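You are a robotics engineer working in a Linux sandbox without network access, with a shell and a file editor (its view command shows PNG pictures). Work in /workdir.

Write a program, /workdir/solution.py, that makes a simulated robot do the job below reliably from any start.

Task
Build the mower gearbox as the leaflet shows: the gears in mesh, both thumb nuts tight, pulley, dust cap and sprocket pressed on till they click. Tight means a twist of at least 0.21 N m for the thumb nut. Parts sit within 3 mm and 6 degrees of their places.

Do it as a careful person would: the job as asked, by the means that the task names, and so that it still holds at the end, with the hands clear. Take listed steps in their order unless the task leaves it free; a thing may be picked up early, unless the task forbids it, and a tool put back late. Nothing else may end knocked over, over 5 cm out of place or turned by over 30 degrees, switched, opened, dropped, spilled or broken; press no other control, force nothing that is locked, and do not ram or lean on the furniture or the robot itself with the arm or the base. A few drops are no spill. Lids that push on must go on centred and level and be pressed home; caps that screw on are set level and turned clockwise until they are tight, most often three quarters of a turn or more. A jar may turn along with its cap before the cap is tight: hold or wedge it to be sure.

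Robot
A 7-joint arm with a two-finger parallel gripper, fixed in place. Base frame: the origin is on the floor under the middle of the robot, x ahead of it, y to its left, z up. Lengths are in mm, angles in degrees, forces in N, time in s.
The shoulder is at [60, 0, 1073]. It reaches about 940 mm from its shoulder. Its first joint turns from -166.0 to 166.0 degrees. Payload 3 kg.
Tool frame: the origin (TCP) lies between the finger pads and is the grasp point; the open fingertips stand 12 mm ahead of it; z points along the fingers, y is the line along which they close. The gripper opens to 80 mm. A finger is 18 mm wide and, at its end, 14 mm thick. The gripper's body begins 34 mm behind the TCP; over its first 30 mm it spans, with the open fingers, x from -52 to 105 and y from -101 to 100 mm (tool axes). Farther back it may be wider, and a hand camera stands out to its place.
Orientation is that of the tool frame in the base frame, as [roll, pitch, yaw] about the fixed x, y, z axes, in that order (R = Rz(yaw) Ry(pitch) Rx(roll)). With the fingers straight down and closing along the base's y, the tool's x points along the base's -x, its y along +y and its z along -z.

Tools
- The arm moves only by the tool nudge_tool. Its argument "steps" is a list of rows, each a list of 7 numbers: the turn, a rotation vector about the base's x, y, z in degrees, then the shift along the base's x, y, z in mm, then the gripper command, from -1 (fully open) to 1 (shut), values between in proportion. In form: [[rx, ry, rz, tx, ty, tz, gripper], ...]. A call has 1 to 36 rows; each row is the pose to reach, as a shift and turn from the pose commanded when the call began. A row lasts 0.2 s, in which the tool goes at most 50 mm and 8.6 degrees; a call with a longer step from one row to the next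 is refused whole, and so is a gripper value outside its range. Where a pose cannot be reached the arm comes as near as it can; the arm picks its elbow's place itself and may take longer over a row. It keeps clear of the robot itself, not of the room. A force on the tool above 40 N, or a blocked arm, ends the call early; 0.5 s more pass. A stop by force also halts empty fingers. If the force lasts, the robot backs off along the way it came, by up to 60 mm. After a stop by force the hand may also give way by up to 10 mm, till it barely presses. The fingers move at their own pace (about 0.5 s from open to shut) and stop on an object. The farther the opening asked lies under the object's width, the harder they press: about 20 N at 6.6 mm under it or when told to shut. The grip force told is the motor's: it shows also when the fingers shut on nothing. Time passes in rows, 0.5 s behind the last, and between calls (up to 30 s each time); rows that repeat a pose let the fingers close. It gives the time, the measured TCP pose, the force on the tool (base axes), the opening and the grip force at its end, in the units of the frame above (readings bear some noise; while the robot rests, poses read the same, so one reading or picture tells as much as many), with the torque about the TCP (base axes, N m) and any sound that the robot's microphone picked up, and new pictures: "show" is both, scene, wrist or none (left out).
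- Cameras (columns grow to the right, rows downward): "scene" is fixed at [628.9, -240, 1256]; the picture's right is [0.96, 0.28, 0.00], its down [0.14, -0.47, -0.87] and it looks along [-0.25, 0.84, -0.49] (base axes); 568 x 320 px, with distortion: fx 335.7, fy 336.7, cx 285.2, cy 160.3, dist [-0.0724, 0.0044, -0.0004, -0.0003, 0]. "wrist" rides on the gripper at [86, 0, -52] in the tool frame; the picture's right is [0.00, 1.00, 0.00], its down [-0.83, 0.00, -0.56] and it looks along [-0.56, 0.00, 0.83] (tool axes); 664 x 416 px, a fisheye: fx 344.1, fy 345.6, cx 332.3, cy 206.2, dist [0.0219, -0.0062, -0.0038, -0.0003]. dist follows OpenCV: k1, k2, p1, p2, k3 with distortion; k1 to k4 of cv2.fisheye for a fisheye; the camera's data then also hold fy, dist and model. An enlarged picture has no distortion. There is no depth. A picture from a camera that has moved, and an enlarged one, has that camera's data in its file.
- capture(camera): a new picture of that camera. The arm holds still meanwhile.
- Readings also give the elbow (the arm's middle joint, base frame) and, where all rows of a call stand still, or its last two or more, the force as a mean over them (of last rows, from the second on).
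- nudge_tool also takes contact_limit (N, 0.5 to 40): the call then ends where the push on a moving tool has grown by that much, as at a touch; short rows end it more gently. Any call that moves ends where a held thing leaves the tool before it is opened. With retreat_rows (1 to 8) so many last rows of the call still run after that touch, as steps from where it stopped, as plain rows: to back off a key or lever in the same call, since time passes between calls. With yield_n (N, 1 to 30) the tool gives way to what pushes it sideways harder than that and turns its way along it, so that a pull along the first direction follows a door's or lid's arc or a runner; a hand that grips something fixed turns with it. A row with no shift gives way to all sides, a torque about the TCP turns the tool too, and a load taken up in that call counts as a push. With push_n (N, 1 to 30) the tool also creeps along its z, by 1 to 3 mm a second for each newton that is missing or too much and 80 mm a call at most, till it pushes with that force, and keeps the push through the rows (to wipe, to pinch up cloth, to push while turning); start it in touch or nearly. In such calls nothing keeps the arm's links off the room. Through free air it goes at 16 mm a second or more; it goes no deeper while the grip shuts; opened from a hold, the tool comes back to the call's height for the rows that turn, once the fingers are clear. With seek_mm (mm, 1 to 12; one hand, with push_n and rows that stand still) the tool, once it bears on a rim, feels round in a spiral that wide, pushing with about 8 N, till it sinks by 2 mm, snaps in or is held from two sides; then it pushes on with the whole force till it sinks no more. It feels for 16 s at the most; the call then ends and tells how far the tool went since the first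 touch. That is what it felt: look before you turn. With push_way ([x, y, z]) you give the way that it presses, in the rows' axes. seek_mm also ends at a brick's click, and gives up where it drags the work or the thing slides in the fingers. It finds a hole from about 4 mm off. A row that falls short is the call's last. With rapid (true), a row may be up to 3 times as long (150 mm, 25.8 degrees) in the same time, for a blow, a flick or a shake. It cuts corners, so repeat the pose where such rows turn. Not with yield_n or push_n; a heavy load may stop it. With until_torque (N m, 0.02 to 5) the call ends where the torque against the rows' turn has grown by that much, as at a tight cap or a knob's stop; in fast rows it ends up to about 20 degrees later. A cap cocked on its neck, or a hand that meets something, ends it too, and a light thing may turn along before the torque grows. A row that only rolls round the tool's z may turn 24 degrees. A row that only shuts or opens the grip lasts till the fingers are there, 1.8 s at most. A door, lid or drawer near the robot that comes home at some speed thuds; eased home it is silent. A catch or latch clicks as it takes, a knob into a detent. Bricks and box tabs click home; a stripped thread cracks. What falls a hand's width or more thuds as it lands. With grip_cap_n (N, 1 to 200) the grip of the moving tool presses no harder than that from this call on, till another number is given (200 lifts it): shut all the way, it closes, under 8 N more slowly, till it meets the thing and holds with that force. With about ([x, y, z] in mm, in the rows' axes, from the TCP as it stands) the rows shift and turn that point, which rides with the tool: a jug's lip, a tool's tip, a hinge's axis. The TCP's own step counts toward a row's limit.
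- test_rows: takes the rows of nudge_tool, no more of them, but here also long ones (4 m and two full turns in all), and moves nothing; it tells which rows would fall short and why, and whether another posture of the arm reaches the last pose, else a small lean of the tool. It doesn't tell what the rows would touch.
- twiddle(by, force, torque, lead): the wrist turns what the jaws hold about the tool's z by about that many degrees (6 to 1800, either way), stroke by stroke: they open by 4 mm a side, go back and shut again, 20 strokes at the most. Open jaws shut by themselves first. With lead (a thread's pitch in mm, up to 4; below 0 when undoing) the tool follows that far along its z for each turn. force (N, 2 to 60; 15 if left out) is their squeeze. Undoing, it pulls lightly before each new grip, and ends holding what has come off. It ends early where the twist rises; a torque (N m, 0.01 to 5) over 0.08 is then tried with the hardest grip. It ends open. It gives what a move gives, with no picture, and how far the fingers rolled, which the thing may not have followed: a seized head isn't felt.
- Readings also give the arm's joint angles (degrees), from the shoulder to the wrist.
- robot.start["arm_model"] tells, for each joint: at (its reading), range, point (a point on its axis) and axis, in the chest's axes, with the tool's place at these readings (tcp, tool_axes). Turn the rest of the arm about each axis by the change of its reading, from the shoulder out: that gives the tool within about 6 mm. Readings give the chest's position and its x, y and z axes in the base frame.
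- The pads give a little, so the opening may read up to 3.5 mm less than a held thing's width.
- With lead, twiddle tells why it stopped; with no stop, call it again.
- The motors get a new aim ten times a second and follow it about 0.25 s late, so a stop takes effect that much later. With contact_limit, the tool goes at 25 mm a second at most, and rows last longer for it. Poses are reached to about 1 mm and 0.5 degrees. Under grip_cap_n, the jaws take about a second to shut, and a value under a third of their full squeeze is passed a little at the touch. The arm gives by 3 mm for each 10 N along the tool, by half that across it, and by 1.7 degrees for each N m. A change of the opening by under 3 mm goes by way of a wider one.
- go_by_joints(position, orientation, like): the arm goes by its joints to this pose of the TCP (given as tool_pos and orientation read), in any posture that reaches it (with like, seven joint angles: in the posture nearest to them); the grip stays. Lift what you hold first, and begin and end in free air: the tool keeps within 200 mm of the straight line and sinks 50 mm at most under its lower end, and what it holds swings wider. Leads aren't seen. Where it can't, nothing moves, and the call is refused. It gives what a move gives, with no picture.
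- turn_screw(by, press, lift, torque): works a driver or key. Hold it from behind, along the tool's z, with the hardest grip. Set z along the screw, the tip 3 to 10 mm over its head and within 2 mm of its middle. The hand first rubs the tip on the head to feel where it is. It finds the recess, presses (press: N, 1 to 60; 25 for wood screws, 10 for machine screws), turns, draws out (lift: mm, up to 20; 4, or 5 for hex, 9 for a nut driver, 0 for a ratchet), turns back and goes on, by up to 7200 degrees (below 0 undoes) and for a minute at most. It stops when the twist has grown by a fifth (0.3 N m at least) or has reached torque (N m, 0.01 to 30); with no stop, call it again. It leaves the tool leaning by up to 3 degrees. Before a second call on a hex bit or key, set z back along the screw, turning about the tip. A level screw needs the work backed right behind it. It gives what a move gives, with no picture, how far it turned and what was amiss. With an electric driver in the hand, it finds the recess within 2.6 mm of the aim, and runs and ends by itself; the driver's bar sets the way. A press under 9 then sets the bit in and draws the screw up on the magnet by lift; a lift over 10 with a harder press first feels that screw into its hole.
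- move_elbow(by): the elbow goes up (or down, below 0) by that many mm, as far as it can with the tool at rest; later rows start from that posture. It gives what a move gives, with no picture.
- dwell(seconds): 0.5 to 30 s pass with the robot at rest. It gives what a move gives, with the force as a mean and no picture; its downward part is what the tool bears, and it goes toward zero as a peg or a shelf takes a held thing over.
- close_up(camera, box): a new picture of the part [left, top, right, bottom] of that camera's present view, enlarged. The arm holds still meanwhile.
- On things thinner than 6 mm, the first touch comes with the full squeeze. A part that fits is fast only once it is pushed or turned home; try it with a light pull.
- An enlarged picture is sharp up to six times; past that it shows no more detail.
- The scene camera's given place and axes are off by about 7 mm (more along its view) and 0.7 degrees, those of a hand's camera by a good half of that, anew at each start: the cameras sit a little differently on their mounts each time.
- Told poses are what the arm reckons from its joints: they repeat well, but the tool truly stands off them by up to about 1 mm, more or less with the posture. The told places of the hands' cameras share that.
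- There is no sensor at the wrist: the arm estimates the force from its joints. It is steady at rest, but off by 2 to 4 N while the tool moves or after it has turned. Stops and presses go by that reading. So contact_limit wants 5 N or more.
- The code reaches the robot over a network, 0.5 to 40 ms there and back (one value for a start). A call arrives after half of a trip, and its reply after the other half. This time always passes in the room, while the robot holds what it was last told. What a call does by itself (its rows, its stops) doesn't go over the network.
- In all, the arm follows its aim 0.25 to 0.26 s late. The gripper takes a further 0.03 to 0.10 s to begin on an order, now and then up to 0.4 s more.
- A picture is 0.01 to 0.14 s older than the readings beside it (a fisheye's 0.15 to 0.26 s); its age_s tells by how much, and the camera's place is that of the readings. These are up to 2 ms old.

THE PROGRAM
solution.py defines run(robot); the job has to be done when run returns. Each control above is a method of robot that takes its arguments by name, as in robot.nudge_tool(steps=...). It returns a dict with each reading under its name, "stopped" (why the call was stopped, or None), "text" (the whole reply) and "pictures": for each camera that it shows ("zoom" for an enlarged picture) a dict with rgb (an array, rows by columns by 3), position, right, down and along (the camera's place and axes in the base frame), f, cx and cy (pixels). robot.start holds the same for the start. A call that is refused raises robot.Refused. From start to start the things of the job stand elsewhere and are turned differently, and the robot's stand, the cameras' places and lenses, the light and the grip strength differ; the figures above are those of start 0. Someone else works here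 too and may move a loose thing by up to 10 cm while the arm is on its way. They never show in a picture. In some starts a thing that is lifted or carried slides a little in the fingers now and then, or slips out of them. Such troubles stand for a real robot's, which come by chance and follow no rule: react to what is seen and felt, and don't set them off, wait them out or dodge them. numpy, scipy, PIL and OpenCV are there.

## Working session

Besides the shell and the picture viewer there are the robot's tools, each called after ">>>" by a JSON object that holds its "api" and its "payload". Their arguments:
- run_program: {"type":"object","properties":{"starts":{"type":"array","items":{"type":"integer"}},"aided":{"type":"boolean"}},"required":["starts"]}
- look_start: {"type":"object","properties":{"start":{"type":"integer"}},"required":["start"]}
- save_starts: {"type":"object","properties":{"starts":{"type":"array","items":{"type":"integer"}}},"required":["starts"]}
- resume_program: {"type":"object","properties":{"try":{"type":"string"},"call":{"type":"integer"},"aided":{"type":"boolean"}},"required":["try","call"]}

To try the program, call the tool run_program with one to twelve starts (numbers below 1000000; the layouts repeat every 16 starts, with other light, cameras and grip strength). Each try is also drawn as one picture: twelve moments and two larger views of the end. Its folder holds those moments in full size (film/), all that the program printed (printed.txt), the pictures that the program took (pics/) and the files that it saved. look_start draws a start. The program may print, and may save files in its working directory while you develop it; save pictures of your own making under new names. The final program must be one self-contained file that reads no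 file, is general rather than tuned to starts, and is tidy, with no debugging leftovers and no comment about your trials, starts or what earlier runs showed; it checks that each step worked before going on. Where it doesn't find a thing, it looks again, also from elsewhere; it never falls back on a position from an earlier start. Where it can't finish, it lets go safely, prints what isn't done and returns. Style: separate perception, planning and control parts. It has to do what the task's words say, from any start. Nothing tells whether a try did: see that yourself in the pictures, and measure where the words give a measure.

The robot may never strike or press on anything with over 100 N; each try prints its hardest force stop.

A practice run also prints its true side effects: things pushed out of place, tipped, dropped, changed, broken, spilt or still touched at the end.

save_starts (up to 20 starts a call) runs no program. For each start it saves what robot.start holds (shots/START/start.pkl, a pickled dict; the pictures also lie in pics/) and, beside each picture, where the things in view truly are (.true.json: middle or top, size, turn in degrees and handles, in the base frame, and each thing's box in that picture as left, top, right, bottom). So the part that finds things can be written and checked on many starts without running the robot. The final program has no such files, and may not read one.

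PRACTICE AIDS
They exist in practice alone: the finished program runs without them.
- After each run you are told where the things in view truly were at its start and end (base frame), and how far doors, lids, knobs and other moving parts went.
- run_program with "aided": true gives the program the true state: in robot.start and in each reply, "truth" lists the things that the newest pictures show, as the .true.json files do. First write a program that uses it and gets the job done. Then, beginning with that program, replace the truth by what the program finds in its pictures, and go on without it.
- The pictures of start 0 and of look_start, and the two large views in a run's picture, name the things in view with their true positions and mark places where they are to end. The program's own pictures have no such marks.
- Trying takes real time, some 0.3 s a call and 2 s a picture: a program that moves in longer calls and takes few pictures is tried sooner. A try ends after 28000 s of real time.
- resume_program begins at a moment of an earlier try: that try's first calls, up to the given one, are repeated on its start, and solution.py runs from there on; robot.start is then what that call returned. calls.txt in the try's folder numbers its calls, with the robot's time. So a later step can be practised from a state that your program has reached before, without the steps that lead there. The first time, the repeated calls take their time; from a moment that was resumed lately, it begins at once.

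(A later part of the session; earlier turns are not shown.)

```bash
cd /workdir; cat src/a_math.py src/c1_views.py src/c2_edges.py
```

```text
"""Builds the mower gearbox of the leaflet.

The file has five parts: geometry, the models of the parts, perception, planning
and control. Lengths are in mm, forces in N and angles in radians unless a name
or a call of the robot says degrees. A pose is a 4 x 4 matrix.
"""
import itertools
from dataclasses import dataclass, field, replace
from functools import lru_cache

import cv2
import numpy as np
from scipy import ndimage, optimize, spatial
from scipy.spatial.transform import Rotation

cv2.setNumThreads(1)

# =============================================================================
# Geometry
# =============================================================================

DEG = np.pi / 180
EX, EY, UP = np.eye(3)


def unit(v):
    v = np.asarray(v, float)
    return v / np.maximum(np.linalg.norm(v, axis=-1, keepdims=True), 1e-12)


def turn(vector):
    """The rotation matrix of a rotation vector (or of many)."""
    return Rotation.from_rotvec(vector).as_matrix()


def turn_vector(matrix):
    return Rotation.from_matrix(matrix).as_rotvec()


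def pose_of(rotation=np.eye(3), position=(0, 0, 0)):
    """A pose (or many) from rotation and position."""
    rotation, position = np.asarray(rotation, float), np.asarray(position, float)
    pose = np.zeros(np.broadcast_shapes(rotation.shape[:-2], position.shape[:-1]) + (4, 4))
    pose[..., :3, :3], pose[..., :3, 3], pose[..., 3, 3] = rotation, position, 1
    return pose


def inverse(pose):
    return np.linalg.inv(pose)


def carry(pose, points):
    """Points given in a pose's frame, in the frame that the pose is given in."""
    points = np.asarray(points, float)
    if points.ndim == 1:
        return pose[..., :3, :3] @ points + pose[..., :3, 3]
    return points @ np.swapaxes(pose[..., :3, :3], -1, -2) + pose[..., None, :3, 3]


def shifted(pose, by):
    return pose_of(pose[..., :3, :3], pose[..., :3, 3] + by)


def turned(pose, vector, about):
    """The pose turned by a rotation vector about a point."""
    rotation = turn(vector)
    return pose_of(rotation, about - rotation @ about) @ pose


def swing(a, b):
    """The shortest rotation vector that takes direction a to direction b."""
    normal = np.cross(a, b)
    if np.linalg.norm(normal) < 1e-9:
        normal = np.cross(a, EX if abs(a[0]) < 0.9 else EY)
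    return unit(normal) * angle_between(a, b)


def angle_between(a, b):
    return np.arccos(np.clip(np.sum(unit(a) * unit(b), axis=-1), -1, 1))


def wrapped(angle, period=2 * np.pi):
    return (angle + period / 2) % period - period / 2


def heading_of(vector):
    return np.arctan2(vector[..., 1], vector[..., 0])


def level(heading):
    """The horizontal unit vector of a heading."""
    return np.stack([np.cos(heading), np.sin(heading), np.zeros_like(heading)], axis=-1)


def tool_rotation(heading, lean=0.0):
    """Fingers down with the camera toward `heading`; a positive lean lifts the camera."""
    return turn(np.multiply.outer(heading, UP)) @ np.diag([1.0, -1, -1]) @ turn(np.multiply.outer(lean, EY))


# =============================================================================
# Perception
# =============================================================================

def ramp(value, low, high):
    return np.clip((value - low) / (high - low), 0, 1)


def tones_of(rgb):
    """Log brightness, and the logs of red and of blue over green."""
    mixing = np.float32([[1 / 3, 1, 0], [1 / 3, -1, -1], [1 / 3, 0, 1]])
    return (np.log(rgb.reshape(-1, 3) + np.float32(12)) @ mixing).reshape(rgb.shape)


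def lookup(image, pixels):
    """The image's values at these pixels (any shape, column and row last); zero outside."""
    flat = np.asarray(pixels, np.float32).reshape(-1, 2)
    padded = np.pad(flat, ((0, -len(flat) % 512), (0, 0))).reshape(-1, 512, 2)
    values = cv2.remap(image, padded, None, cv2.INTER_LINEAR)
    return values.reshape(-1, *image.shape[2:])[:len(flat)].reshape(np.shape(pixels)[:-1] + image.shape[2:])


@dataclass
class View:
    """A picture without distortion, its camera's pose, and the fingers that stand in it."""

    rgb: np.ndarray
    camera: np.ndarray
    lens: np.ndarray
    fingers: list = field(default_factory=list)

    @classmethod
    def of(cls, picture, fingers=()):
        axes = Rotation.from_matrix(np.array([picture["right"], picture["down"], picture["along"]]).T).as_matrix()
        lens = np.array([[picture["f"], 0, picture["cx"]], [0, picture["f"], picture["cy"]], [0, 0, 1]])
        return cls(np.ascontiguousarray(picture["rgb"]), pose_of(axes, picture["position"]), lens, list(fingers))

    @property
    def eye(self):
        return self.camera[:3, 3]

    def project(self, points):
        rays = self.lens @ self.camera[:3, :3].T @ (np.reshape(points, (-1, 3)) - self.eye).T
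        return (rays[:2] / np.maximum(rays[2], 1e-3)).T.reshape(np.shape(points)[:-1] + (2,))

    def covers(self, points, border=2):
        pixels = self.project(points)
        return ((pixels >= border) & (pixels < np.array(self.rgb.shape[1::-1]) - 1 - border)).all(-1)

    def shows(self, points, blockers=()):
        return self.covers(points) & ~hidden(points, self.eye, [*self.fingers, *blockers])

    def tones(self, pixels, blur):
        """The tones at these pixels, of the picture blurred by so many pixels."""
        blur, flat = max(blur, 0.6), pixels.reshape(-1, 2)
        limit = np.array(self.rgb.shape[1::-1])
        low = np.clip([flat[:, 0].min() - 3 * blur, flat[:, 1].min() - 3 * blur], 0, limit - 2).astype(int)
        high = np.clip([flat[:, 0].max() + 3 * blur + 2, flat[:, 1].max() + 3 * blur + 2], low + 2, limit).astype(int)
        part = cv2.GaussianBlur(self.rgb[low[1]:high[1], low[0]:high[0]].astype(np.float32), (0, 0), blur)
        return tones_of(lookup(part, pixels - low))

    def grain_at(self, point):
        """The size of a pixel at a point."""
        return (point - self.eye) @ self.camera[:3, 2] / self.lens[0, 0]


def timber_and_paint(view):
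    """How much each pixel looks like the wooden board, and like the green castings."""
    _, red, blue = np.moveaxis(tones_of(view.rgb), -1, 0)
    timber = ramp(red - blue, 0.15, 0.35) * ramp(red, -0.03, 0.03)
    paint = ramp(-red, 0.15, 0.3) * ramp(-blue, 0.08, 0.2)
    return np.dstack([timber, paint])


def bench_pattern(points):
    """The weights of timber and paint that speak for the bench, at points of the bench frame."""
    x, y = points[..., 0], points[..., 1]
    base, bridge = (abs(x) < 127) & (abs(y) < 41), (abs(x) < 115) & (abs(y - BRIDGE_REST[1]) < 20)
    board, around = (abs(x) < 360) & (abs(y + 50) < 155), (abs(x) < 400) & (abs(y + 50) < 195)
    timber = np.select([base | bridge, board, around], [-1, 1, -1], 0)
    paint = np.select([base, bridge, around], [6, 3, -1], 0)
    return np.stack([timber, paint], -1).astype(np.float32)


def find_bench(views, heights):
    """The bench frame to about 15 mm from the colours of board and base, and how sure that is (0 to 1)."""
    pitch, span = 10.0, 1400.0
    masks = [timber_and_paint(view) for view in views]

    def colours_at(points):
        seen = sum(view.covers(points) for view in views)
        return sum(lookup(mask, view.project(points)) for view, mask in zip(views, masks)) / np.maximum(seen, 1)[..., None]

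    def grid(half, step):
        axis = np.arange(-half, half + 1, step)
        return np.stack([*np.meshgrid(axis, axis), np.zeros((len(axis),) * 2)], -1)

    def frame_of(x, y, z, heading):
        return pose_of(turn(heading * UP), (x, y, z))

    best, guess = -np.inf, None
    for height in heights:
        plan = colours_at(grid(span, pitch) + height * UP).astype(np.float32)
        for heading in np.arange(0, 360, 6) * DEG:
            match = cv2.matchTemplate(plan, bench_pattern(grid(480, pitch) @ turn(heading * UP)), cv2.TM_CCORR)
            _, value, _, corner = cv2.minMaxLoc(match)
            if value > best:
                best, guess = value, np.array([*(np.array(corner) * pitch - span + 480), height, heading])
    probes = grid(400, 7.0).reshape(-1, 3)
    probes, weights = probes[bench_pattern(probes).any(1)], bench_pattern(probes)[bench_pattern(probes).any(1)]
    probes[weights[:, 1] > 0, 2] = 15

    def agreement(state):
        return (colours_at(carry(frame_of(*state), probes)) * weights).sum() / weights.clip(0).sum()

    moves = np.vstack([np.zeros(4), np.eye(4), -np.eye(4)]) * [1, 1, 1, 0.004]
    for step in np.repeat([8, 4, 2, 1], 8):
        guess = max(guess + step * moves, key=agreement)
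    return frame_of(*guess), agreement(guess)



TONE_WEIGHTS = np.float32([1, 2.2, 2.2])


@dataclass
class Matches:
    """Outline points in sight, the way across the edge at each, how far off an edge lies and how clear it is."""

    points: np.ndarray
    across: np.ndarray
    offset: np.ndarray
    clarity: np.ndarray
    grain: float

    def support(self, tolerance=0.35):
        return self.clarity * np.exp(-0.5 * (self.offset / max(tolerance, self.grain)) ** 2)


def match_edges(view, outline, pose, reach, blockers=()):
    """Looks up to `reach` to both sides of the outline for an edge that runs the same way."""
    points, along, in_sight = outline.seen_from(carry(inverse(pose), view.eye)[None])
    points, along = carry(pose, points[0]), along @ pose[:3, :3].T
    rays = unit(points - view.eye)
    keep = in_sight[0] & (np.linalg.norm(np.cross(rays, along), axis=1) > 0.3)
    keep[keep] = view.shows(points[keep], blockers)
    points, across = points[keep], unit(np.cross(rays, along)[keep])
    grain = abs(view.grain_at(pose[:3, 3]))
    if not keep.any():
        return Matches(points, across, np.zeros(0), np.zeros(0), grain)
    step = max(0.7 * grain, reach / 7)
    offsets = np.arange(-9, 10) * step
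    pixels = view.project(points)
    outward, onward = (np.float32(view.project(points + step * way) - pixels)
                       for way in (across, 1.5 * np.cross(across, rays[keep])))
    samples = np.float32(pixels)[:, None] + outward[:, None] * np.arange(-9, 10, dtype=np.float32)[:, None]
    tones = view.tones(np.stack([samples + k * onward[:, None] for k in (-1, 0, 1)]), 0.6 * step / grain)
    mean = (tones[0] + tones[1] + tones[2]) / 3
    rise, drift = (mean[:, 2:] - mean[:, :-2]) ** 2 @ TONE_WEIGHTS, (tones[2] - tones[0])[:, 1:-1] ** 2 @ TONE_WEIGHTS
    strength = np.sqrt(np.maximum(rise - drift, 0))
    before, middle, after = strength[:, :-2], strength[:, 1:-1], strength[:, 2:]
    clarity = (middle > before) * (middle >= after) * middle ** 2 / (middle ** 2 + 0.05 ** 2)
    places = offsets[2:-2] + step * 0.5 * (after - before) / np.maximum(2 * middle - before - after, 1e-6)
    best = np.argmax(clarity * np.sqrt(middle) * np.exp(-2 * (offsets[2:-2] / reach) ** 2), axis=1)
    rows = np.arange(len(points))
    return Matches(points, across, places[rows, best].clip(-10 * step, 10 * step), clarity[rows, best], grain)


def fit_outline(views, outline, pose, reaches, centre, slack=(20, 20, 20, 0.5, 0.5, 0.5), blockers=()):
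    """The pose at which the outline lies best on the pictures' edges.

    `slack` is how far the given pose may be off along, and about, its own axes through `centre`.
    """
    stiffness = np.diag(1 / np.square(slack))
    moved = np.zeros(6)
    for reach in reaches:
        found = [match_edges(view, outline, pose, reach, blockers) for view in views]
        points = carry(inverse(pose), np.vstack([m.points for m in found])) - centre
        across = np.vstack([m.across for m in found]) @ pose[:3, :3]
        offset, clarity = np.hstack([m.offset for m in found]), np.hstack([m.clarity for m in found])
        rows, change = np.c_[across, np.cross(points, across)], np.zeros(6)
        for width in (reach / 2, reach / 3, reach / 4):
            weighted = rows.T * clarity / (1 + ((offset - rows @ change) / width) ** 2) ** 2
            change = np.linalg.solve(weighted @ rows + stiffness, weighted @ offset - stiffness @ moved)
        moved += change
        pose = pose @ shifted(turned(np.eye(4), change[3:], centre), change[:3])
    return pose


def edge_support(views, outline, pose, blockers=()):
    """The share of the outline in sight that lies on edges, and the length in sight per picture.

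    The directions of the edges count about alike, so that a straight line does not pass for a part.
    """
    hits, counts = [], []
    for view in views:
        found = match_edges(view, outline, pose, 0.9, blockers)
        groups = (heading_of(found.across @ view.camera[:3, :3]) % np.pi * 6 / np.pi).astype(int) % 6
        hits.append(np.bincount(groups, found.support(), 6))
        counts.append(np.bincount(groups, minlength=6))
    hits, counts = np.array(hits), np.array(counts)
    weights = np.minimum(counts, counts.mean(1, keepdims=True) * 0.6)
    share = (hits / np.maximum(counts, 1) * weights).sum() / max(weights.sum(), 12)
    return share, weights.sum() / 0.6 * outline.pitch / len(views)


class Patch:
    """What a view shows round a point, as maps of how near an edge of each direction lies."""

    DIRECTIONS = 8

    def __init__(self, view, centre, radius, grain):
        self.view, self.centre, self.grain = view, centre, grain
        self.depth = np.linalg.norm(centre - view.eye)
        ray = unit(centre - view.eye)
        right = unit(np.cross(view.camera[:3, 1], ray))
        self.axes = np.array([right, np.cross(ray, right), ray])
        self.half = int(radius / grain) + 2
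        steps = np.arange(-2 * self.half, 2 * self.half + 1) * grain / 2
        plane = centre + steps[:, None] * self.axes[0] + steps[:, None, None] * self.axes[1]
        tones = view.tones(view.project(plane), 0.3 * grain / view.grain_at(centre))
        dx, dy = (cv2.Sobel(tones, -1, *order, scale=1 / 4) for order in ((1, 0), (0, 1)))
        cosine, sine = (dx * dx - dy * dy) @ TONE_WEIGHTS, 2 * (dx * dy) @ TONE_WEIGHTS
        square, block = np.hypot(cosine, sine) + 1e-9, np.ones((3, 3))
        strength = np.sqrt(square)
        clarity = strength / (strength + 0.08) * ramp(strength / cv2.dilate(strength, block), 0.5, 0.9)
        clarity *= cv2.erode(np.float32(view.covers(plane)), block, iterations=2)
        angles = np.arange(self.DIRECTIONS, dtype=np.float32) * 2 * np.pi / self.DIRECTIONS
        maps = [clarity * np.maximum((cosine * np.cos(angle) + sine * np.sin(angle)) / square, 0) ** 2 for angle in angles]
        maps = np.array([cv2.GaussianBlur(cv2.dilate(one, block), (0, 0), 1)[::2, ::2] for one in maps])
        self.maps = maps - 0.5 * maps.mean(0)

    def cells(self, points):
        """Where points fall, in cells from the middle."""
        rays = (points - self.view.eye) @ self.axes.T
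        return rays[..., :2] / rays[..., 2:] * self.depth / self.grain

    def agreement(self, outline, poses, shifts):
        """For each pose and each shift of it: how well the outline in sight lies on edges."""
        points, along, in_sight = outline.seen_from(carry(inverse(poses), self.view.eye))
        points = carry(poses, points)
        cells = self.cells(points)
        way = self.cells(points + along @ np.swapaxes(poses[:, :3, :3], 1, 2)) - cells
        in_sight &= np.linalg.norm(way, axis=-1) * self.grain > 0.3
        bins = np.round((heading_of(way) / np.pi + 0.5) * self.DIRECTIONS).astype(int) % self.DIRECTIONS
        slid = np.round(self.cells(self.centre + shifts)).astype(int)
        span = np.abs(slid).max()
        windows = np.lib.stride_tricks.sliding_window_view(
            np.pad(self.maps, ((0, 0), (span, span), (span, span))), (2 * span + 1,) * 2, (1, 2))
        cells = np.clip(np.round(cells).astype(int) + self.half, 0, 2 * self.half)
        sums = [windows[b[s], c[s, 1], c[s, 0]].sum(0) / (s.sum() + 10) for b, c, s in zip(bins, cells, in_sight)]
        return np.array(sums)[:, slid[:, 1] + span, slid[:, 0] + span]


def shift_grid(spread, step, heights=(0,)):
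    axis = np.arange(-int(spread / step), int(spread / step) + 1) * step
    shifts = np.stack(np.meshgrid(axis, axis, heights), -1).reshape(-1, 3)
    return shifts[np.hypot(shifts[:, 0], shifts[:, 1]) <= spread + step / 2]


def search_outline(views, outline, poses, shifts, centre, size, grain):
    """Each pose with the shift that suits it best, and how well that suits."""
    radius = size + np.linalg.norm(shifts, axis=1).max() + np.ptp(poses[:, 2, 3]) / 4
    patches = [Patch(view, centre, radius, grain) for view in views]
    best, merit = [], []
    for some in np.array_split(poses, len(poses) // 100 + 1):
        total = sum(patch.agreement(outline, some, shifts) for patch in patches) / len(patches)
        best.append(shifted(some, shifts[total.argmax(1)]))
        merit.append(total.max(1))
    return np.concatenate(best), np.concatenate(merit)


def calibrate(views, bench, spread):
    """From views of the gearbox's base: the hand camera's true pose in its told one, the bench frame, and the support.

    The given frame may be off by `spread`; the fit is begun at several heights.
    """
    def supported(mount, frame):
        corrected = [replace(view, camera=view.camera @ mount) for view in views]
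        return mount, frame, edge_support(corrected, BASE_FINE, frame)[0]

    rises = np.linspace(-0.7, 0.7, 3 + 2 * int(spread / 15)) * spread
    return max((supported(*fit_mount(views, shifted(bench, rise * UP), spread)) for rise in rises), key=lambda fit: fit[2])


def fit_mount(views, bench, spread):
    """The camera's correction and the bench frame with which the base's outline lies best on the edges."""
    headings = bench @ pose_of(turn(np.outer(np.arange(-5, 6) * DEG, UP)))
    centre = carry(bench, BASE_TOP * UP)
    starts = []
    for view in views:
        poses, merit = search_outline([view], BASE_ROUGH, headings, shift_grid(spread, 1.5), centre, 135, 1.8)
        starts.append(fit_outline([view], BASE_FINE, poses[merit.argmax()], (3, 3, 2, 2, 1.2), BASE_TOP * UP,
                                  (5, 5, 5, 0.01, 0.01, 0.02)))

    def unpack(state):
        return (pose_of(turn(state[:3] / 300), state[3:6]),
                turned(shifted(bench, state[6:9]), UP * state[9] / 100, centre))

    def misses(state):
        mount, frame = unpack(state)
        gaps = [weight * np.sum(normals * carry(inverse(view.camera @ mount) @ frame, points), axis=1)
                for view, points, normals, weight in planes]
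        return np.hstack([*gaps, state[:6] / 20])

    state = np.zeros(10)
    for reach in (1.5, 1.0):
        planes = []
        for view, pose in zip(views, starts):
            m = match_edges(view, BASE_FINE, pose, reach)
            rays = m.points + m.offset[:, None] * m.across - view.eye
            normals = unit(np.cross(rays, np.cross(m.across, rays))) @ view.camera[:3, :3]
            planes.append((view, carry(inverse(pose), m.points), normals, m.support(0.6)))
        state = optimize.least_squares(misses, state).x
        state = optimize.least_squares(misses, state, loss="cauchy", f_scale=0.4).x
        mount, frame = unpack(state)
        starts = [view.camera @ inverse(view.camera @ mount) @ frame for view in views]
    return unpack(state)
```

```bash
cd /workdir; cat src/c3_parts.py src/c4_survey.py src/c5_scene.py src/d0_order.py
```

```text
@dataclass(eq=False)
class Part:
    """A part as last seen: its pose, the share of its outline that lay on edges, and that outline's length."""

    kind: Kind
    pose: np.ndarray
    support: float = 1.0
    length: float = 0.0

    @property
    def axis(self):
        return self.pose[:3, 2]

    @property
    def middle(self):
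        return carry(self.pose, self.kind.middle)

    @property
    def tilt(self):
        return angle_between(self.axis, UP)

    @property
    def solids(self):
        return [solid.moved(self.pose) for solid in self.kind.solids]

    @property
    def evidence(self):
        return (self.support - 0.3) * np.sqrt(self.length)

    @property
    def plausible(self):
        return self.support * self.length > min(2.5 * self.kind.size, 85) and self.support > 0.2 + 2.8 / np.sqrt(self.length)

    def distance(self, points):
        return self.kind.distance(carry(inverse(self.pose), points))

    def overlaps(self, solids):
        core = carry(self.pose, np.vstack([self.kind.skin, self.kind.middle]))
        return any(solid.distance(core).min() < -4 for solid in solids)


def axes_round(step, most=np.pi):
    """Directions about `step` apart, up to the angle `most` from the vertical."""
    rings = [(tilt, max(1, round(2 * np.pi * np.sin(tilt) / step)))
             for tilt in np.linspace(0, most, round(most / step) + 1)]
    return np.vstack([level(np.arange(n) * 2 * np.pi / n) * np.sin(tilt) + UP * np.cos(tilt) for tilt, n in rings])


def fit_part(views, kind, pose, reach=2.0, slack=(20, 20, 20, 0.5, 0.5, 0.5), blockers=()):
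    """The part whose outline lies best on the edges, from a pose that is off by about `reach`."""
    unrolled = slack if kind.round else (*slack[:3], 1e-3, *slack[4:])
    pose = fit_outline(views, kind.rough, pose, (reach * 1.5, reach, reach), kind.middle, unrolled, blockers)
    if kind.gears:
        phases = pose @ pose_of(turn(np.outer(np.arange(10) * kind.period / 10, UP)))
        shifts = shift_grid(min(2.5, slack[0]), 0.8, (-1.5, 0, 1.5))
        phases, merit = search_outline(views, kind.fine, phases, shifts, carry(pose, kind.middle), kind.size, 0.9)
        pose = phases[merit.argmax()]
    pose = fit_outline(views, kind.fine, pose, (1.5, 1.2, 0.9, 0.7), kind.middle, slack, blockers)
    return Part(kind, pose, *edge_support(views, kind.fine, pose, blockers))


def find_part(views, kind, near, spread, floors, blockers=(), axes=None):
    """The likeliest part of this kind within `spread` of a place, with its lowest point at one of the `floors`."""
    grain, floor = min(0.5 + kind.size / 36, 2.5), np.mean(floors)
    if not kind.round:
        axes = np.tile(UP, (60, 1))
    elif axes is None:
        axes = axes_round(min(4 * grain / kind.size, 15 * DEG), np.pi / 2 if kind.ends_alike else np.pi)
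    middles = np.c_[np.tile(near[:2], (len(axes), 1)), floor + kind.depth(axes)]
    poses = kind.posed(middles, axes)
    if not kind.round:
        poses = poses @ pose_of(turn(np.outer(np.arange(60) * 3 * DEG, UP)))
    poses, merit = search_outline(views, kind.rough, poses, shift_grid(spread, grain, floors - floor),
                                  middles.mean(0), kind.size, grain)
    found, least = [], max(0.85 * merit.max(), 0.13)
    while len(found) < 3 and merit.max() > least:
        best = merit.argmax()
        found.append(fit_part(views, kind, poses[best], 1.6 * grain, blockers=blockers))
        merit[angle_between(axes, axes[best]) < 20 * DEG] = -1
    return max(found, key=lambda part: part.evidence, default=None)


def find_held(view, held, tool):
    """The part in the fingers, with its pose in the tool frame: it may have slid and turned between the pads."""
    kind, pose = held.kind, tool @ held.pose
    turns = np.array([turned(pose, angle * DEG * tool[:3, 1], tool[:3, 3]) for angle in range(-36, 37, 4)])
    starts = [pose, *shifted(pose, np.outer((-9, -6, -3, 3, 6), UP))]
    farthest = carry(pose, kind.skin)[:, 2].max() - tool[2, 3] + FINGER_REACH
    for slide in np.arange(12, -farthest - 6, -12)[:, None] * UP:
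        poses, merit = search_outline([view], kind.rough, shifted(turns, slide), np.outer(np.arange(-7, 7, 0.7), UP),
                                      carry(pose, kind.middle) + slide, kind.size + 12, 0.4 + kind.size / 50)
        starts.append(poses[merit.argmax()])
    kept, *others = (fit_part([view], kind, start, 1.6, (0.15, 0.5, 2, 0.03, 0.05, 0.5)) for start in starts)
    slid = max(others, key=lambda part: part.evidence)
    seen = slid if slid.evidence > 1.1 * kept.evidence and slid.support > kept.support + 0.04 else kept
    return replace(seen, pose=inverse(tool) @ seen.pose)


def find_on_mate(views, part, seat, travel, blockers):
    """The part as it stands upright over a seat, up to `travel` above it."""
    kind = part.kind
    upright = pose_of(turn(swing(part.axis, UP)) @ part.pose[:3, :3], seat[:3, 3])
    poses = shifted(upright, np.arange(0, travel + 1, 1.5)[:, None] * UP)
    poses, merit = search_outline(views, kind.rough, poses, shift_grid(0.8, 0.8), carry(poses[len(poses) // 2], kind.middle),
                                  kind.size + travel / 2, 0.5 + kind.size / 50)
    home, higher = (fit_part(views, kind, pose, 1.5, (0.5, 0.5, 1.5, 0.03, 0.03, 0.5), blockers)
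                    for pose in (upright, poses[merit.argmax()]))
    return higher if higher.support > home.support + 0.04 else home


def find_mate(view, outline, pose, blockers):
    """How far sideways the thing that a part goes on stands from where it was expected; zero where it is not clear."""
    seen = fit_outline([view], outline, pose, (4, 3, 2, 1.2, 0.8), np.zeros(3), (3, 3, 0.4, 1e-4, 1e-4, 1e-4), blockers)
    support, length = edge_support([view], outline, seen, blockers)
    offset = (seen - pose)[:3, 3] * (1, 1, 0)
    return offset if support > 0.5 and length > 25 and np.linalg.norm(offset) < 5 else np.zeros(3)


def plan_grid(x, y, pitch, z=0.0):
    """Points of a level grid, in rows along x."""
    xs, ys = np.meshgrid(np.arange(x[0], x[1] + 1, pitch), np.arange(y[0], y[1] + 1, pitch))
    return np.stack([xs, ys, np.full(xs.shape, z)], -1).astype(float)


def placed_grid(pose, grid):
    return grid @ pose[:3, :3].T + pose[:3, 3]


class Palette:
    """Tells colours apart on a scale that runs from the table's hue to the board's, whatever the cast."""

    COLOURS = ("brass", "yellow", "red", "grey", "green", "paper")

    def __init__(self, views, bench):
        def hue_at(x, z):
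            points = carry(bench, np.vstack([plan_grid(x, (-190, 90), 8, z).reshape(-1, 3) * (side, 1, 1)
                                             for side in (-1, 1)]))
            return np.median(np.vstack([view.tones(view.project(points), 1.5)[view.shows(points)]
                                        for view in views]), axis=0)[1:]

        self.table = hue_at((380, 460), TABLE_Z)
        span = hue_at((160, 340), 0) - self.table
        self.scale = np.array([span, (-span[1], span[0])]) / (span @ span)

    def shares(self, view, points):
        """How much the picture shows each of the colours at these points."""
        hue = view.tones(view.project(points), 1.5)[..., 1:]
        warm, purple = np.moveaxis((hue - self.table) @ self.scale.T, -1, 0)
        tinted = ramp(purple, 0.07, 0.17) * ramp(-purple, -1.0, -0.8)
        return np.stack([ramp(warm, 1.3, 1.6) * ramp(-abs(purple + 0.1), -0.7, -0.5),
                         ramp(warm, 1.6, 2.0) * ramp(-purple, 0.6, 0.9),
                         ramp(purple, 1.0, 1.4),
                         tinted * ramp(-warm, -0.5, -0.25),
                         ramp(-purple, 0.3, 0.6) * ramp(-warm, -1.2, -0.9),
                         tinted], -1)

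    def plan(self, views, points):
        """The colours at these points, as the mean over the views that show them."""
        total, count = np.zeros(points.shape[:-1] + (len(self.COLOURS),)), np.zeros(points.shape[:-1])
        for view in views:
            seen = view.covers(points)
            seen[seen] = view.shows(points[seen])
            if seen.any():
                total[seen] += self.shares(view, points[seen])
                count += seen
        return dict(zip(self.COLOURS, np.moveaxis(total / np.maximum(count, 1)[..., None], -1, 0)))

    def likeness(self, views, part):
        """The share of the part's surface that shows in the part's own colour."""
        points = carry(part.pose, (part.kind.skin[::3] - part.kind.middle) * 0.85 + part.kind.middle)
        return self.plan(views, points)[part.kind.colour].mean()


def find_leaflet(views, bench, palette):
    """The pose of the middle of the leaflet's foot, or None where it does not stand by the board."""
    pitch, half = 4.0, 240
    grid = plan_grid((-700, 700), (-100, 560), pitch, TABLE_Z)
    paper = palette.plan(views, placed_grid(bench, grid))["paper"] * (grid[..., 1] > 110)
    best, found = 0.25, None
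    for heading in np.arange(-30, 31) * DEG:
        x, y, _ = np.moveaxis(plan_grid((-half, half), (-half, half), pitch) @ turn(heading * UP), -1, 0)
        inside = (abs(x) < LEAFLET_WIDTH / 2) & (y > 0) & (y < 28)
        before = (abs(x) < LEAFLET_WIDTH / 2 + 24) & (abs(y) < 28) & ~inside
        pattern = inside / inside.sum() - before / before.sum()
        _, value, _, (column, row) = cv2.minMaxLoc(cv2.matchTemplate(np.float32(paper), np.float32(pattern), cv2.TM_CCORR))
        if value > best:
            best, found = value, bench @ pose_of(turn(heading * UP), grid[row, column] + (half, half, 0))
    return found


def belt_end(views, bench, palette):
    """The sign of x at the end of the base that bears the yellow label."""
    grid = plan_grid((-100, 100), (-40, 40), 2.0, 8)
    colours = palette.plan(views, placed_grid(bench, grid))
    return 1.0 if ((colours["yellow"] + colours["brass"]) * grid[..., 0] * (abs(grid[..., 1]) > 22)).sum() > 0 else -1.0


def colour_spots(views, scene, palette):
    """The places where missing parts may lie, strongest first, each as (colour, place)."""
    pitch = 3.0
    grid = plan_grid(*WORK_AREA, pitch)
    points = placed_grid(scene.bench, grid)
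    points[..., 2] = scene.floor_under(points) + 12
    shares = palette.plan(views, points)
    shares["grey"] *= ramp(grid[..., 1], TABLE_EDGE_Y - 9, TABLE_EDGE_Y + 9)
    weights = np.where(points[..., 2] > scene.bench[2, 3] + 19, 0.5, 1)
    spots = []
    for colour in sorted({kind.colour for kind in scene.missing()}):
        explained = np.min([solid.distance(points - 6 * UP) for solid in scene.known_things(colour)], axis=0) < 9
        blur = {"yellow": 14, "green": 40}.get(colour, 7) / pitch
        density = ndimage.gaussian_filter(shares[colour] * weights * ~explained, blur)
        peaks = (density == ndimage.maximum_filter(density, 9)) & (density > 0.12)
        spots += [(value, colour, place) for value, place in zip(density[peaks], points[peaks])]
    return [spot[1:] for spot in sorted(spots, key=lambda spot: -spot[0])]


def best_views(views, place, radius, count=3):
    """A few views that show a place whole, sharply and from different sides."""
    corners = place + radius * np.vstack([np.eye(3), -np.eye(3)[:2]])
    rated = [(view.shows(corners).mean() ** 3 / view.grain_at(place), view) for view in views if view.covers(place)]
    chosen = []
    while rated and len(chosen) < count:
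        rated.sort(key=lambda pair: pair[0] * min(
            [angle_between(pair[1].eye - place, view.eye - place) for view in chosen] + [0.6]))
        chosen.append(rated.pop()[1])
    return chosen


def recognise(views, scene, palette, kinds, near, axes=None):
    """The part, of one of these kinds, that best explains what the views show near a place; or None."""
    screens = scene.screens(near)
    found = [find_part(views, kind, near, 6 + 0.6 * kind.size, scene.floors_at(near, max(30, 0.8 * kind.size)), screens, axes)
             for kind in kinds]
    found = [part for part in found if part and part.plausible
             and not part.overlaps(screens) and palette.likeness(views, part) > 0.2]
    return max(found, key=lambda part: part.evidence, default=None)


def find_loose_parts(views, scene, palette, spots):
    """The missing parts that the views show at these spots."""
    wanted, found = scene.missing(), []
    for axes, allowance in ((np.array([UP, -UP]), 40), (None, 14)):
        for colour, place in spots:
            sure = [part for part in found if part.support > 0.6]
            kinds = [kind for kind in STOCK
                     if kind.colour == colour and sum(part.kind is kind for part in sure) < wanted.count(kind)]
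            explained = any(part.kind.colour == colour and part.distance(place) < 8 for part in sure + scene.loose)
            some = best_views(views, place, 90 if BRIDGE in kinds else 30) if kinds and allowance and not explained else []
            if len(some) > 1:
                allowance -= 1
                part = recognise(some, scene, palette, kinds, place, axes)
                found = best_of(found + [part] * bool(part), wanted, scene.loose)
    return found


def best_of(parts, wanted, known):
    """The best attested of these parts that do not overlap and are not more than are wanted."""
    kept = []
    for part in sorted(parts, key=lambda part: -part.evidence):
        spare = sum(other.kind is part.kind for other in kept) < wanted.count(part.kind)
        if spare and not any(part.overlaps(other.solids) or other.overlaps(part.solids) for other in kept + known
                             if np.linalg.norm(part.middle - other.middle) < part.kind.size + other.kind.size):
            kept.append(part)
    return kept


@dataclass
class Scene:
    """What is known of the work place: the bench frame, the leaflet, the parts, and tool poses that failed."""

    bench: np.ndarray
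    leaflet: np.ndarray = None
    loose: list = field(default_factory=list)
    fitted: list = field(default_factory=list)
    failed_picks: list = field(default_factory=list)

    def place(self, x, y, z):
        """A pose on the bench, with the bench's axes."""
        return self.bench @ pose_of(position=(x, y, z))

    def missing(self):
        """The kinds of the parts that are not accounted for, with repeats."""
        known = [part.kind for part in self.loose + self.fitted]
        return [kind for kind, count in STOCK.items() for _ in range(count - known.count(kind))]

    def floor_under(self, points):
        """How high the table, the fixtures and the fitted parts stand at these places."""
        above = points * (1, 1, 0) + 2000 * UP
        heights = np.full(points.shape[:-1], self.bench[2, 3] + TABLE_Z)
        for solid in [solid.moved(self.bench) for solid in FIXTURES] + [s for part in self.fitted for s in part.solids]:
            enter, leave = solid.crossing(above, -UP)
            heights = np.where(enter < leave, np.maximum(heights, 2000 - enter), heights)
        return heights

    def floors_at(self, place, reach):
        """The heights at which the lowest point of a loose part may lie within `reach` of a place."""
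        levels = self.floor_under(place + shift_grid(reach, 5))
        steps = np.arange(levels.min() - 2, levels.max() + 3, 2.0)
        gaps = levels - steps[:, None]
        return steps[((gaps > -3) & (gaps < 15)).sum(1) > 3]

    def grounded(self, part):
        """The pose of a part that was seen a little over or under what it lies on, set right."""
        points = carry(part.pose, part.kind.skin)
        gap = (points[:, 2] - self.floor_under(points)).min()
        return shifted(part.pose, -gap * UP) if abs(gap) < 2 else part.pose

    def known_things(self, colour):
        """The solids that account for this colour."""
        base = {"green": BASE_SOLIDS[:2], "grey": BASE_SOLIDS[2:]}.get(colour, [])
        solids = [solid.moved(self.bench) for solid in base + FENCES]
        solids += [solid for part in self.fitted + self.loose if part.kind.colour == colour for solid in part.solids]
        return solids if self.leaflet is None else solids + [LEAFLET.moved(self.leaflet)]

    def blockers(self, without=None):
        """The base, the leaflet and all that is fitted."""
        solids = [solid.moved(self.bench) for solid in BASE_SOLIDS]
        solids += [solid for part in self.fitted if part is not without for solid in part.solids]
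        return solids if self.leaflet is None else solids + [LEAFLET.moved(self.leaflet)]

    def screens(self, place, without=None):
        """All that may hide something at this place."""
        near = [part for part in self.loose if part is not without and part.distance(place) < 110]
        return self.blockers(without) + [solid for part in near for solid in part.solids] + [BOARD.moved(self.bench)]

    def obstacles(self, without=None):
        solids = [solid.moved(self.bench) for solid in FIXTURES + FENCES] + [ROBOT_COLUMN] + self.blockers(without)
        return solids + [solid for part in self.loose if part is not without for solid in part.solids]

# =============================================================================
# Planning
# =============================================================================

SEATED = 3.0        # a part that is seen this near its seat is home


@dataclass(eq=False)
class Seat:
    """Where a part belongs: its foot's x and z in the bench frame, and the z at which it first meets its mate."""

    kind: Kind
    x: float
    z: float
    entry: float

    def __str__(self):
        return f"{self.kind.name} at {self.x:+.0f} mm along the base, {self.z:.0f} mm over the board"

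    def mate(self, scene):
        """The outline and the pose of what the part goes on."""
        if self.kind in SHAFTS:
            return BUSH.fine, scene.place(self.x, 0, self.entry - BUSH.height)
        if self.entry == BASE_TOP:
            return BORE, scene.place(self.x, 0, BASE_TOP)
        return STUD if self.entry == STUD_TOP else SHAFT_END, scene.place(self.x, 0, self.entry)

    def gap_of(self, scene, part):
        """How far over the seat a part stands on its mate; infinite where it stands elsewhere or askew."""
        pose = inverse(scene.place(self.x, 0, self.z)) @ part.pose
        if part.kind.ends_alike and pose[2, 2] < 0:
            pose = part.kind.posed(carry(pose, part.kind.middle), -pose[:3, 2])
        askew = angle_between(pose[:3, 2], UP) > 6 * DEG or (not part.kind.round and abs(pose[1, 0]) > 0.03)
        on_mate = np.linalg.norm(pose[:2, 3]) < 4 and -4 < pose[2, 3] < self.entry - self.z + 2
        return pose[2, 3] if on_mate and not askew else np.inf


def leaflet_order(belt_side):
    """The seats in the order of the leaflet's steps."""
    bores = [belt_side * x for x in BORE_XS[::-1]]
    return [*(Seat(BUSH, x, 12, BASE_TOP) for x in bores),
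            *(Seat(kind, x, 14, 30) for kind, x in zip((PINION, DOUBLE, LARGE), bores)),
            *(Seat(PILLAR, x, BASE_TOP, STUD_TOP) for x in STUD_XS),
            Seat(BRIDGE, 0, 62, SHAFT_TOP),
            *(Seat(BUSH, x, 62, SHAFT_TOP) for x in bores),
            *(Seat(NUT, x, 72, STUD_TOP) for x in STUD_XS),
            *(Seat(kind, x, 82, SHAFT_TOP) for kind, x in zip((PULLEY, CAP, SPROCKET), bores))]


def meshing_turn(part, neighbours):
    """The least turn about the vertical that puts an upright shaft's teeth between those of its neighbour."""
    for other in neighbours:
        if abs(np.linalg.norm((other.pose - part.pose)[:2, 3]) - BORE_XS[2]) < 8:
            for own, mate in itertools.product(part.kind.gears, other.kind.gears):
                if abs(own.z[0] - mate.z[0]) < 5:
                    toward = heading_of((part.pose - other.pose)[:3, 3])
                    lead = wrapped(heading_of(other.pose[:3, 0]) + mate.phase - toward, mate.period)
                    wanted = toward + np.pi - lead * mate.teeth / own.teeth + own.period / 2
                    return wrapped(wanted - own.phase - heading_of(part.pose[:3, 0]), own.period)
    return 0.0


def stood_on(tool, held, foot, axis=UP):
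    """The pose nearest to `tool` in which the held part has its foot at a place and its axis that way."""
    part = tool @ held.pose
    return shifted(turned(tool, swing(part[:3, 2], axis), part[:3, 3]), foot - part[:3, 3])


def seating_pose(scene, seat, tool, held):
    """The tool's pose with the held part on its seat: the bridge along the base, a gear in mesh."""
    foot = scene.place(seat.x, 0, seat.z)[:3, 3]
    goal = stood_on(tool, held, foot)
    part = replace(held, pose=goal @ held.pose)
    if seat.kind is BRIDGE:
        return turned(goal, UP * wrapped(heading_of(scene.bench[:3, 0]) - heading_of(part.pose[:3, 0]), np.pi), foot)
    return turned(goal, UP * meshing_turn(part, scene.fitted), foot)
```

```bash
cd /workdir; cat src/e1_arm.py src/e2_mover.py src/e3_scout.py
```

```text
# =============================================================================
# Control
# =============================================================================

class Arm:
    """The robot's calls, in terms of poses of the tool."""

    ROWS = 36
    ROW_TURN = 8 * DEG
    GIVE = 0.35     # mm for each newton of push

    def __init__(self, robot):
        self.robot, self.reading = robot, robot.start
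        self.aim, self.opening, self.clicked = self.pose, FULL_OPENING, False

    @property
    def pose(self):
        rotation = Rotation.from_euler("xyz", self.reading["orientation"], degrees=True)
        return pose_of(rotation.as_matrix(), self.reading["tool_pos"])

    @property
    def angles(self):
        return np.radians(self.reading["joint angles"])

    @property
    def width(self):
        return self.reading["grip_width"]

    def move(self, *poses, opening=None, stride=30.0, rest=0, **options):
        """Goes through the poses in straight lines, then stands for `rest` rows; False where it was stopped."""
        self.opening = self.opening if opening is None else min(opening, FULL_OPENING)
        path = []
        for start, end in zip((self.aim, *poses), poses):
            vector, shift = turn_vector(end[:3, :3] @ start[:3, :3].T), end[:3, 3] - start[:3, 3]
            count = int(np.ceil(max(np.linalg.norm(shift) / stride, np.linalg.norm(vector) / self.ROW_TURN, 1)))
            path += [pose_of(turn(k / count * vector) @ start[:3, :3], start[:3, 3] + k / count * shift)
                     for k in range(1, count + 1)]
        path += [path[-1] if path else self.aim] * rest
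        return all(self._rows(path[k:k + self.ROWS], options) for k in range(0, len(path), self.ROWS))

    def _rows(self, path, options):
        rows = [[*np.degrees(turn_vector(pose[:3, :3] @ self.aim[:3, :3].T)), *(pose[:3, 3] - self.aim[:3, 3]),
                 1 - 2 * self.opening / FULL_OPENING] for pose in path]
        self.reading = self.robot.nudge_tool(steps=np.round(rows, 4).tolist(), **options)
        self.clicked |= any(word in str(self.reading.get("heard")) for word in ("snap", "click"))
        miss = self.pose - path[-1]
        whole = (not self.reading["stopped"] and np.abs(miss[:3, :3]).max() < 0.06
                 and np.linalg.norm(miss[:2 if "push_n" in options else 3, 3]) < 8)
        self.aim = path[-1] if whole else self.pose
        if whole and "push_n" in options:
            self.aim = shifted(self.aim, UP * ((self.pose - self.aim)[2, 3] - self.GIVE * options["push_n"]))
        return whole

    def press(self, force, *poses, rest=0, **options):
        """Creeps down till it pushes with this force, and keeps the push through the poses and `rest` rows."""
        return self.move(*poses, rest=min(rest, self.ROWS), push_n=force, push_way=[0, 0, -1], **options)

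    def twiddle(self, degrees, squeeze, torque):
        """Screws what is between the jaws on (or off, below 0); True where the twist rose to this torque."""
        self.reading = self.robot.twiddle(by=degrees, force=squeeze, torque=torque, lead=THREAD_PITCH * np.sign(degrees))
        self.aim, self.opening = self.pose, self.width
        return "rose to the torque" in str(self.reading["stopped"])

    def swing_to(self, pose, angles):
        """Goes by the joints to a pose in free air; False where it does not get there."""
        orientation = Rotation.from_matrix(pose[:3, :3]).as_euler("xyz", degrees=True)
        try:
            self.reading = self.robot.go_by_joints(position=pose[:3, 3].tolist(), orientation=orientation.tolist(),
                                                   like=np.degrees(angles).tolist())
        except self.robot.Refused:
            return False
        arrived = not self.reading["stopped"] and np.linalg.norm((self.pose - pose)[:3, 3]) < 8
        self.aim = pose if arrived else self.pose
        return arrived

    def settle(self):
        """Lets the arm come to rest in free air, and takes its pose as the aim if the two have drifted apart."""
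        self.reading = self.robot.dwell(seconds=0.5)
        if np.linalg.norm((self.pose - self.aim)[:3, 3]) > 1.5 or not np.allclose(self.pose[:3, :3], self.aim[:3, :3], atol=0.012):
            self.aim = self.pose

    def picture(self, camera, box):
        return self.robot.close_up(camera=camera, box=[int(round(edge)) for edge in box])["pictures"]["zoom"]


class Trouble(Exception):
    """A step did not work."""


class Deadlock(Trouble):
    """A step cannot work, however often it is tried."""


class Mover:
    """Takes the hand safely from place to place, and takes pictures with it."""

    def __init__(self, robot):
        self.arm = Arm(robot)
        self.kinematics = Kinematics(robot.start)
        picture = robot.start["pictures"]["wrist"]
        self.focal, self.centre = picture["f"], np.array([picture["cx"], picture["cy"]])
        self.size = np.array(picture["rgb"].shape[1::-1])
        self.mount = np.eye(4)
        self.held = None        # the part in the fingers, with its pose in the tool frame

    @property
    def hand(self):
        return hand_points(round(self.arm.width))

    @property
    def body(self):
        """Points on the hand and on the part that it holds."""
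        return np.vstack([self.hand, carry(self.held.pose, self.held.kind.skin)]) if self.held else self.hand

    @property
    def has_lost_hold(self):
        return bool(self.held) and self.arm.width < 6

    def travel(self, terrain, goal, angles):
        """Goes to a pose over the things on the table, low and slowly with a part; False where there is no way."""
        arm = self.arm
        if not self.held and self._is_hop(terrain, goal, angles):
            return arm.move(goal)
        if self.held:
            path = plan_carry(self.kinematics, terrain, arm.aim, arm.angles, goal, angles, self.body)
            if path and arm.move(*path, stride=18) and np.abs(angles - arm.angles).max() < 35 * DEG:
                return True
        for lowest in (60, 200) if self.held else (120, 60, 250):
            route = plan_route(self.kinematics, terrain, arm.aim, arm.angles, goal, angles, self.body, lowest)
            if route is None or self.has_lost_hold:
                continue
            rise, arrival, arrival_angles = route
            if (np.allclose(rise, arm.aim, atol=0.01) or arm.move(rise)) and arm.swing_to(arrival, arrival_angles):
                return np.allclose(arrival, goal, atol=0.01) or arm.move(goal)
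        return False

    def _is_hop(self, terrain, goal, angles):
        start = self.arm.aim
        if np.abs(angles - self.arm.angles).max() > 25 * DEG or not np.allclose(start[:3, :3], goal[:3, :3], atol=0.05):
            return False
        line = shifted(start, np.linspace(0, 1, 12)[:, None] * (goal[:3, 3] - start[:3, 3]))
        return bool((terrain.headroom(carry(line, self.body), 3) > 10).all())

    def snap(self, target, radius):
        """A view from where the hand stands, enlarged to show `radius` round the target."""
        self.arm.settle()
        ray = carry(inverse(self.arm.pose @ CAMERA_POSE), target)
        middle = self.focal * angle_between(ray, UP) * unit(ray[:2]) + self.centre
        half = int(np.clip(self.focal * np.arctan(radius / np.linalg.norm(ray)), 40, self.size[1] / 2))
        middle = np.clip(np.round(middle), half, self.size - half)
        picture = self.arm.picture("wrist", [*(middle - half), *(middle + half)])
        view = View.of(picture, [solid.moved(self.arm.pose) for solid in finger_solids(self.arm.width)])
        view.camera = view.camera @ self.mount
        return view

    def look(self, terrain, target, heading, slant, distance, radius, unlike=None):
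        """A view of the target from about the wanted side, or None where the arm cannot get one."""
        for pose, angles in plan_looks(self.kinematics, terrain, target, heading, slant, distance, self.body, unlike):
            if self.travel(terrain, pose, angles):
                return self.snap(target, radius)
        return None


class Scout:
    """Looks round and keeps the scene up to date."""

    def __init__(self, mover):
        self.mover = mover
        self.scene, self.palette, self.belt_side = None, None, -1.0

    def look(self, terrain, place, heading, slant, distance, radius, unlike=None):
        """As `Mover.look`, with the heading in the bench frame and the angles in degrees; a list of up to one view."""
        heading = heading * DEG + heading_of(self.scene.bench[:3, 0])
        view = self.mover.look(terrain, place, heading, slant * DEG, distance, radius, unlike)
        return [] if view is None else [view]

    def explore(self):
        """Finds the bench, calibrates the hand camera on the gearbox's base and finds the parts."""
        views = self._find_base()
        views += self._sweep()
        bores = carry(self.scene.bench, [(x, 0, BASE_TOP) for x in BORE_XS])
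        self._calibrate([view for view in views if view.shows(bores).all()], views, 5)
        scene = self.scene
        scene.bench = shifted(scene.bench, CHAMFER * UP)
        self.palette = Palette(views, scene.bench)
        self.belt_side = belt_end(views, scene.bench, self.palette)
        scene.leaflet = find_leaflet(views, scene.bench, self.palette)
        self._take_stock(views, 8)

    def _find_base(self):
        arm = self.mover.arm
        wide = [View.of(arm.picture(camera, [0, 0, *picture["rgb"].shape[1::-1]]))
                for camera, picture in arm.robot.start["pictures"].items()]
        for attempt in range(3):
            self.scene = Scene(find_bench(wide, (700, 760, 820))[0])
            self.scene.leaflet = self.scene.place(0, 150, TABLE_Z)
            views = []
            for sides, spread in (([(-90, 12, 340), (-50, 35, 330), (-130, 35, 330)], 60),
                                  ([(-170, 26, 205), (-90, 26, 205), (-10, 26, 205)], 8)):
                terrain, middle = Terrain(self.scene), carry(self.scene.bench, BASE_TOP * UP)
                views += [view for side in sides for view in self.look(terrain, middle, *side, 150)]
                if len(views) < 2 or self._calibrate(views, views, spread) < 0.45:
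                    break
            else:
                return views
            wide += views
        raise Trouble("the gearbox's base was not found")

    def _calibrate(self, base_views, views, spread):
        """Corrects the camera's mount and the bench frame where the base is clearly seen; tells how clearly."""
        change, bench, support = calibrate(base_views, self.scene.bench, spread)
        if support >= 0.45:
            self.mover.mount, self.scene.bench = self.mover.mount @ change, bench
            for view in views:
                view.camera = view.camera @ change
        return support

    def _sweep(self, heading=-90, slant=12):
        terrain, xs = Terrain(self.scene), (-360, -180, 0, 180, 360)
        places = [(x, y, 0) for y, way in ((-190, 1), (-40, -1), (110, 1)) for x in xs[::way]]
        return [view for place in carry(self.scene.bench, places)
                for view in self.look(terrain, place, heading, slant, 340, 175)]

    def search(self, kind, near=None):
        """Looks for what is missing, round a place and then all over, till no part of this kind is missing."""
        if near is not None and kind in self.scene.missing():
            terrain = Terrain(self.scene)
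            self._take_stock([view for side in (-160, -90, -20)
                              for view in self.look(terrain, near, side, 18, 320, 170)], 3, near)
        for heading, slant in ((-140, 20), (-40, 20), (-90, 5)):
            if kind in self.scene.missing():
                self._take_stock(self._sweep(heading, slant), 10)

    def _take_stock(self, views, close_looks, near=None):
        """Adds the missing parts that the views show, with a close look at doubtful ones and at unexplained colours."""
        scene, looked = self.scene, []
        for _ in range(3):
            spots = [(colour, place) for colour, place in colour_spots(views, scene, self.palette)
                     if near is None or np.linalg.norm((place - near)[:2]) < 170]
            found = find_loose_parts(views, scene, self.palette, spots)
            scene.loose += found
            looked += [part.middle for part in found]
            for part in found:
                if part.support < 0.66:
                    self.locate(part)
            if not found:
                break
        for colour, place in spots:
            kinds = [kind for kind in STOCK if kind.colour == colour and kind in scene.missing()]
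            fresh = all(np.linalg.norm((place - other)[:2]) > 18 for other in looked)
            if kinds and close_looks and fresh and all(part.distance(place) > 8 for part in scene.loose):
                close_looks -= 1
                looked.append(place)
                near_views = self.near_views(place, max(kind.size for kind in kinds) + 35)
                scene.loose += filter(None, [near_views and recognise(near_views, scene, self.palette, kinds, place)])

    def near_views(self, place, radius, sides=(-135, -45), slant=26):
        """Views of a place from up to two sides, from near by where the arm gets there."""
        terrain, views = Terrain(self.scene), []
        for side in sides:
            unlike = views[0].eye if views else None
            views += (self.look(terrain, place, side, slant, 130 + radius, radius, unlike)
                      or self.look(terrain, place, side, slant + 15, 280 + radius, radius, unlike))
        return views

    def _identify(self, part, views):
        """The missing part that the views show where this one was thought to lie; or None."""
        scene, kind = self.scene, part.kind
        seen = fit_part(views, kind, part.pose, 2.5, blockers=scene.screens(part.middle))
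        rivals = [seen] if seen.plausible and self.palette.likeness(views, seen) > 0.2 else []
        if not rivals or seen.support < 0.72:
            kinds = [other for other in STOCK if other.colour == kind.colour and other in scene.missing()]
            rivals += filter(None, [recognise(views, scene, self.palette, kinds, part.middle)])
        return max(rivals, key=lambda rival: rival.evidence, default=None)

    def locate(self, part):
        """Looks closely at a loose part, in doubt from more sides, and notes what lies there.

        Gives the views if it is such a part.
        """
        scene, kind, views = self.scene, part.kind, []
        for sides, slant in (((-135, -45), 26), ((-90, -180), 38)):
            views += self.near_views(part.middle, kind.size + 35, sides, slant)
            scene.loose.remove(part)
            seen = self._identify(part, views) if views else None
            scene.loose.append(part)
            if seen and seen.support > 0.47:
                break
        if not seen:
            scene.loose.remove(part)
            return []
        part.kind, part.pose, part.support, part.length = seen.kind, seen.pose, seen.support, seen.length
        part.pose = scene.grounded(part)
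        return views if part.kind is kind else []
```

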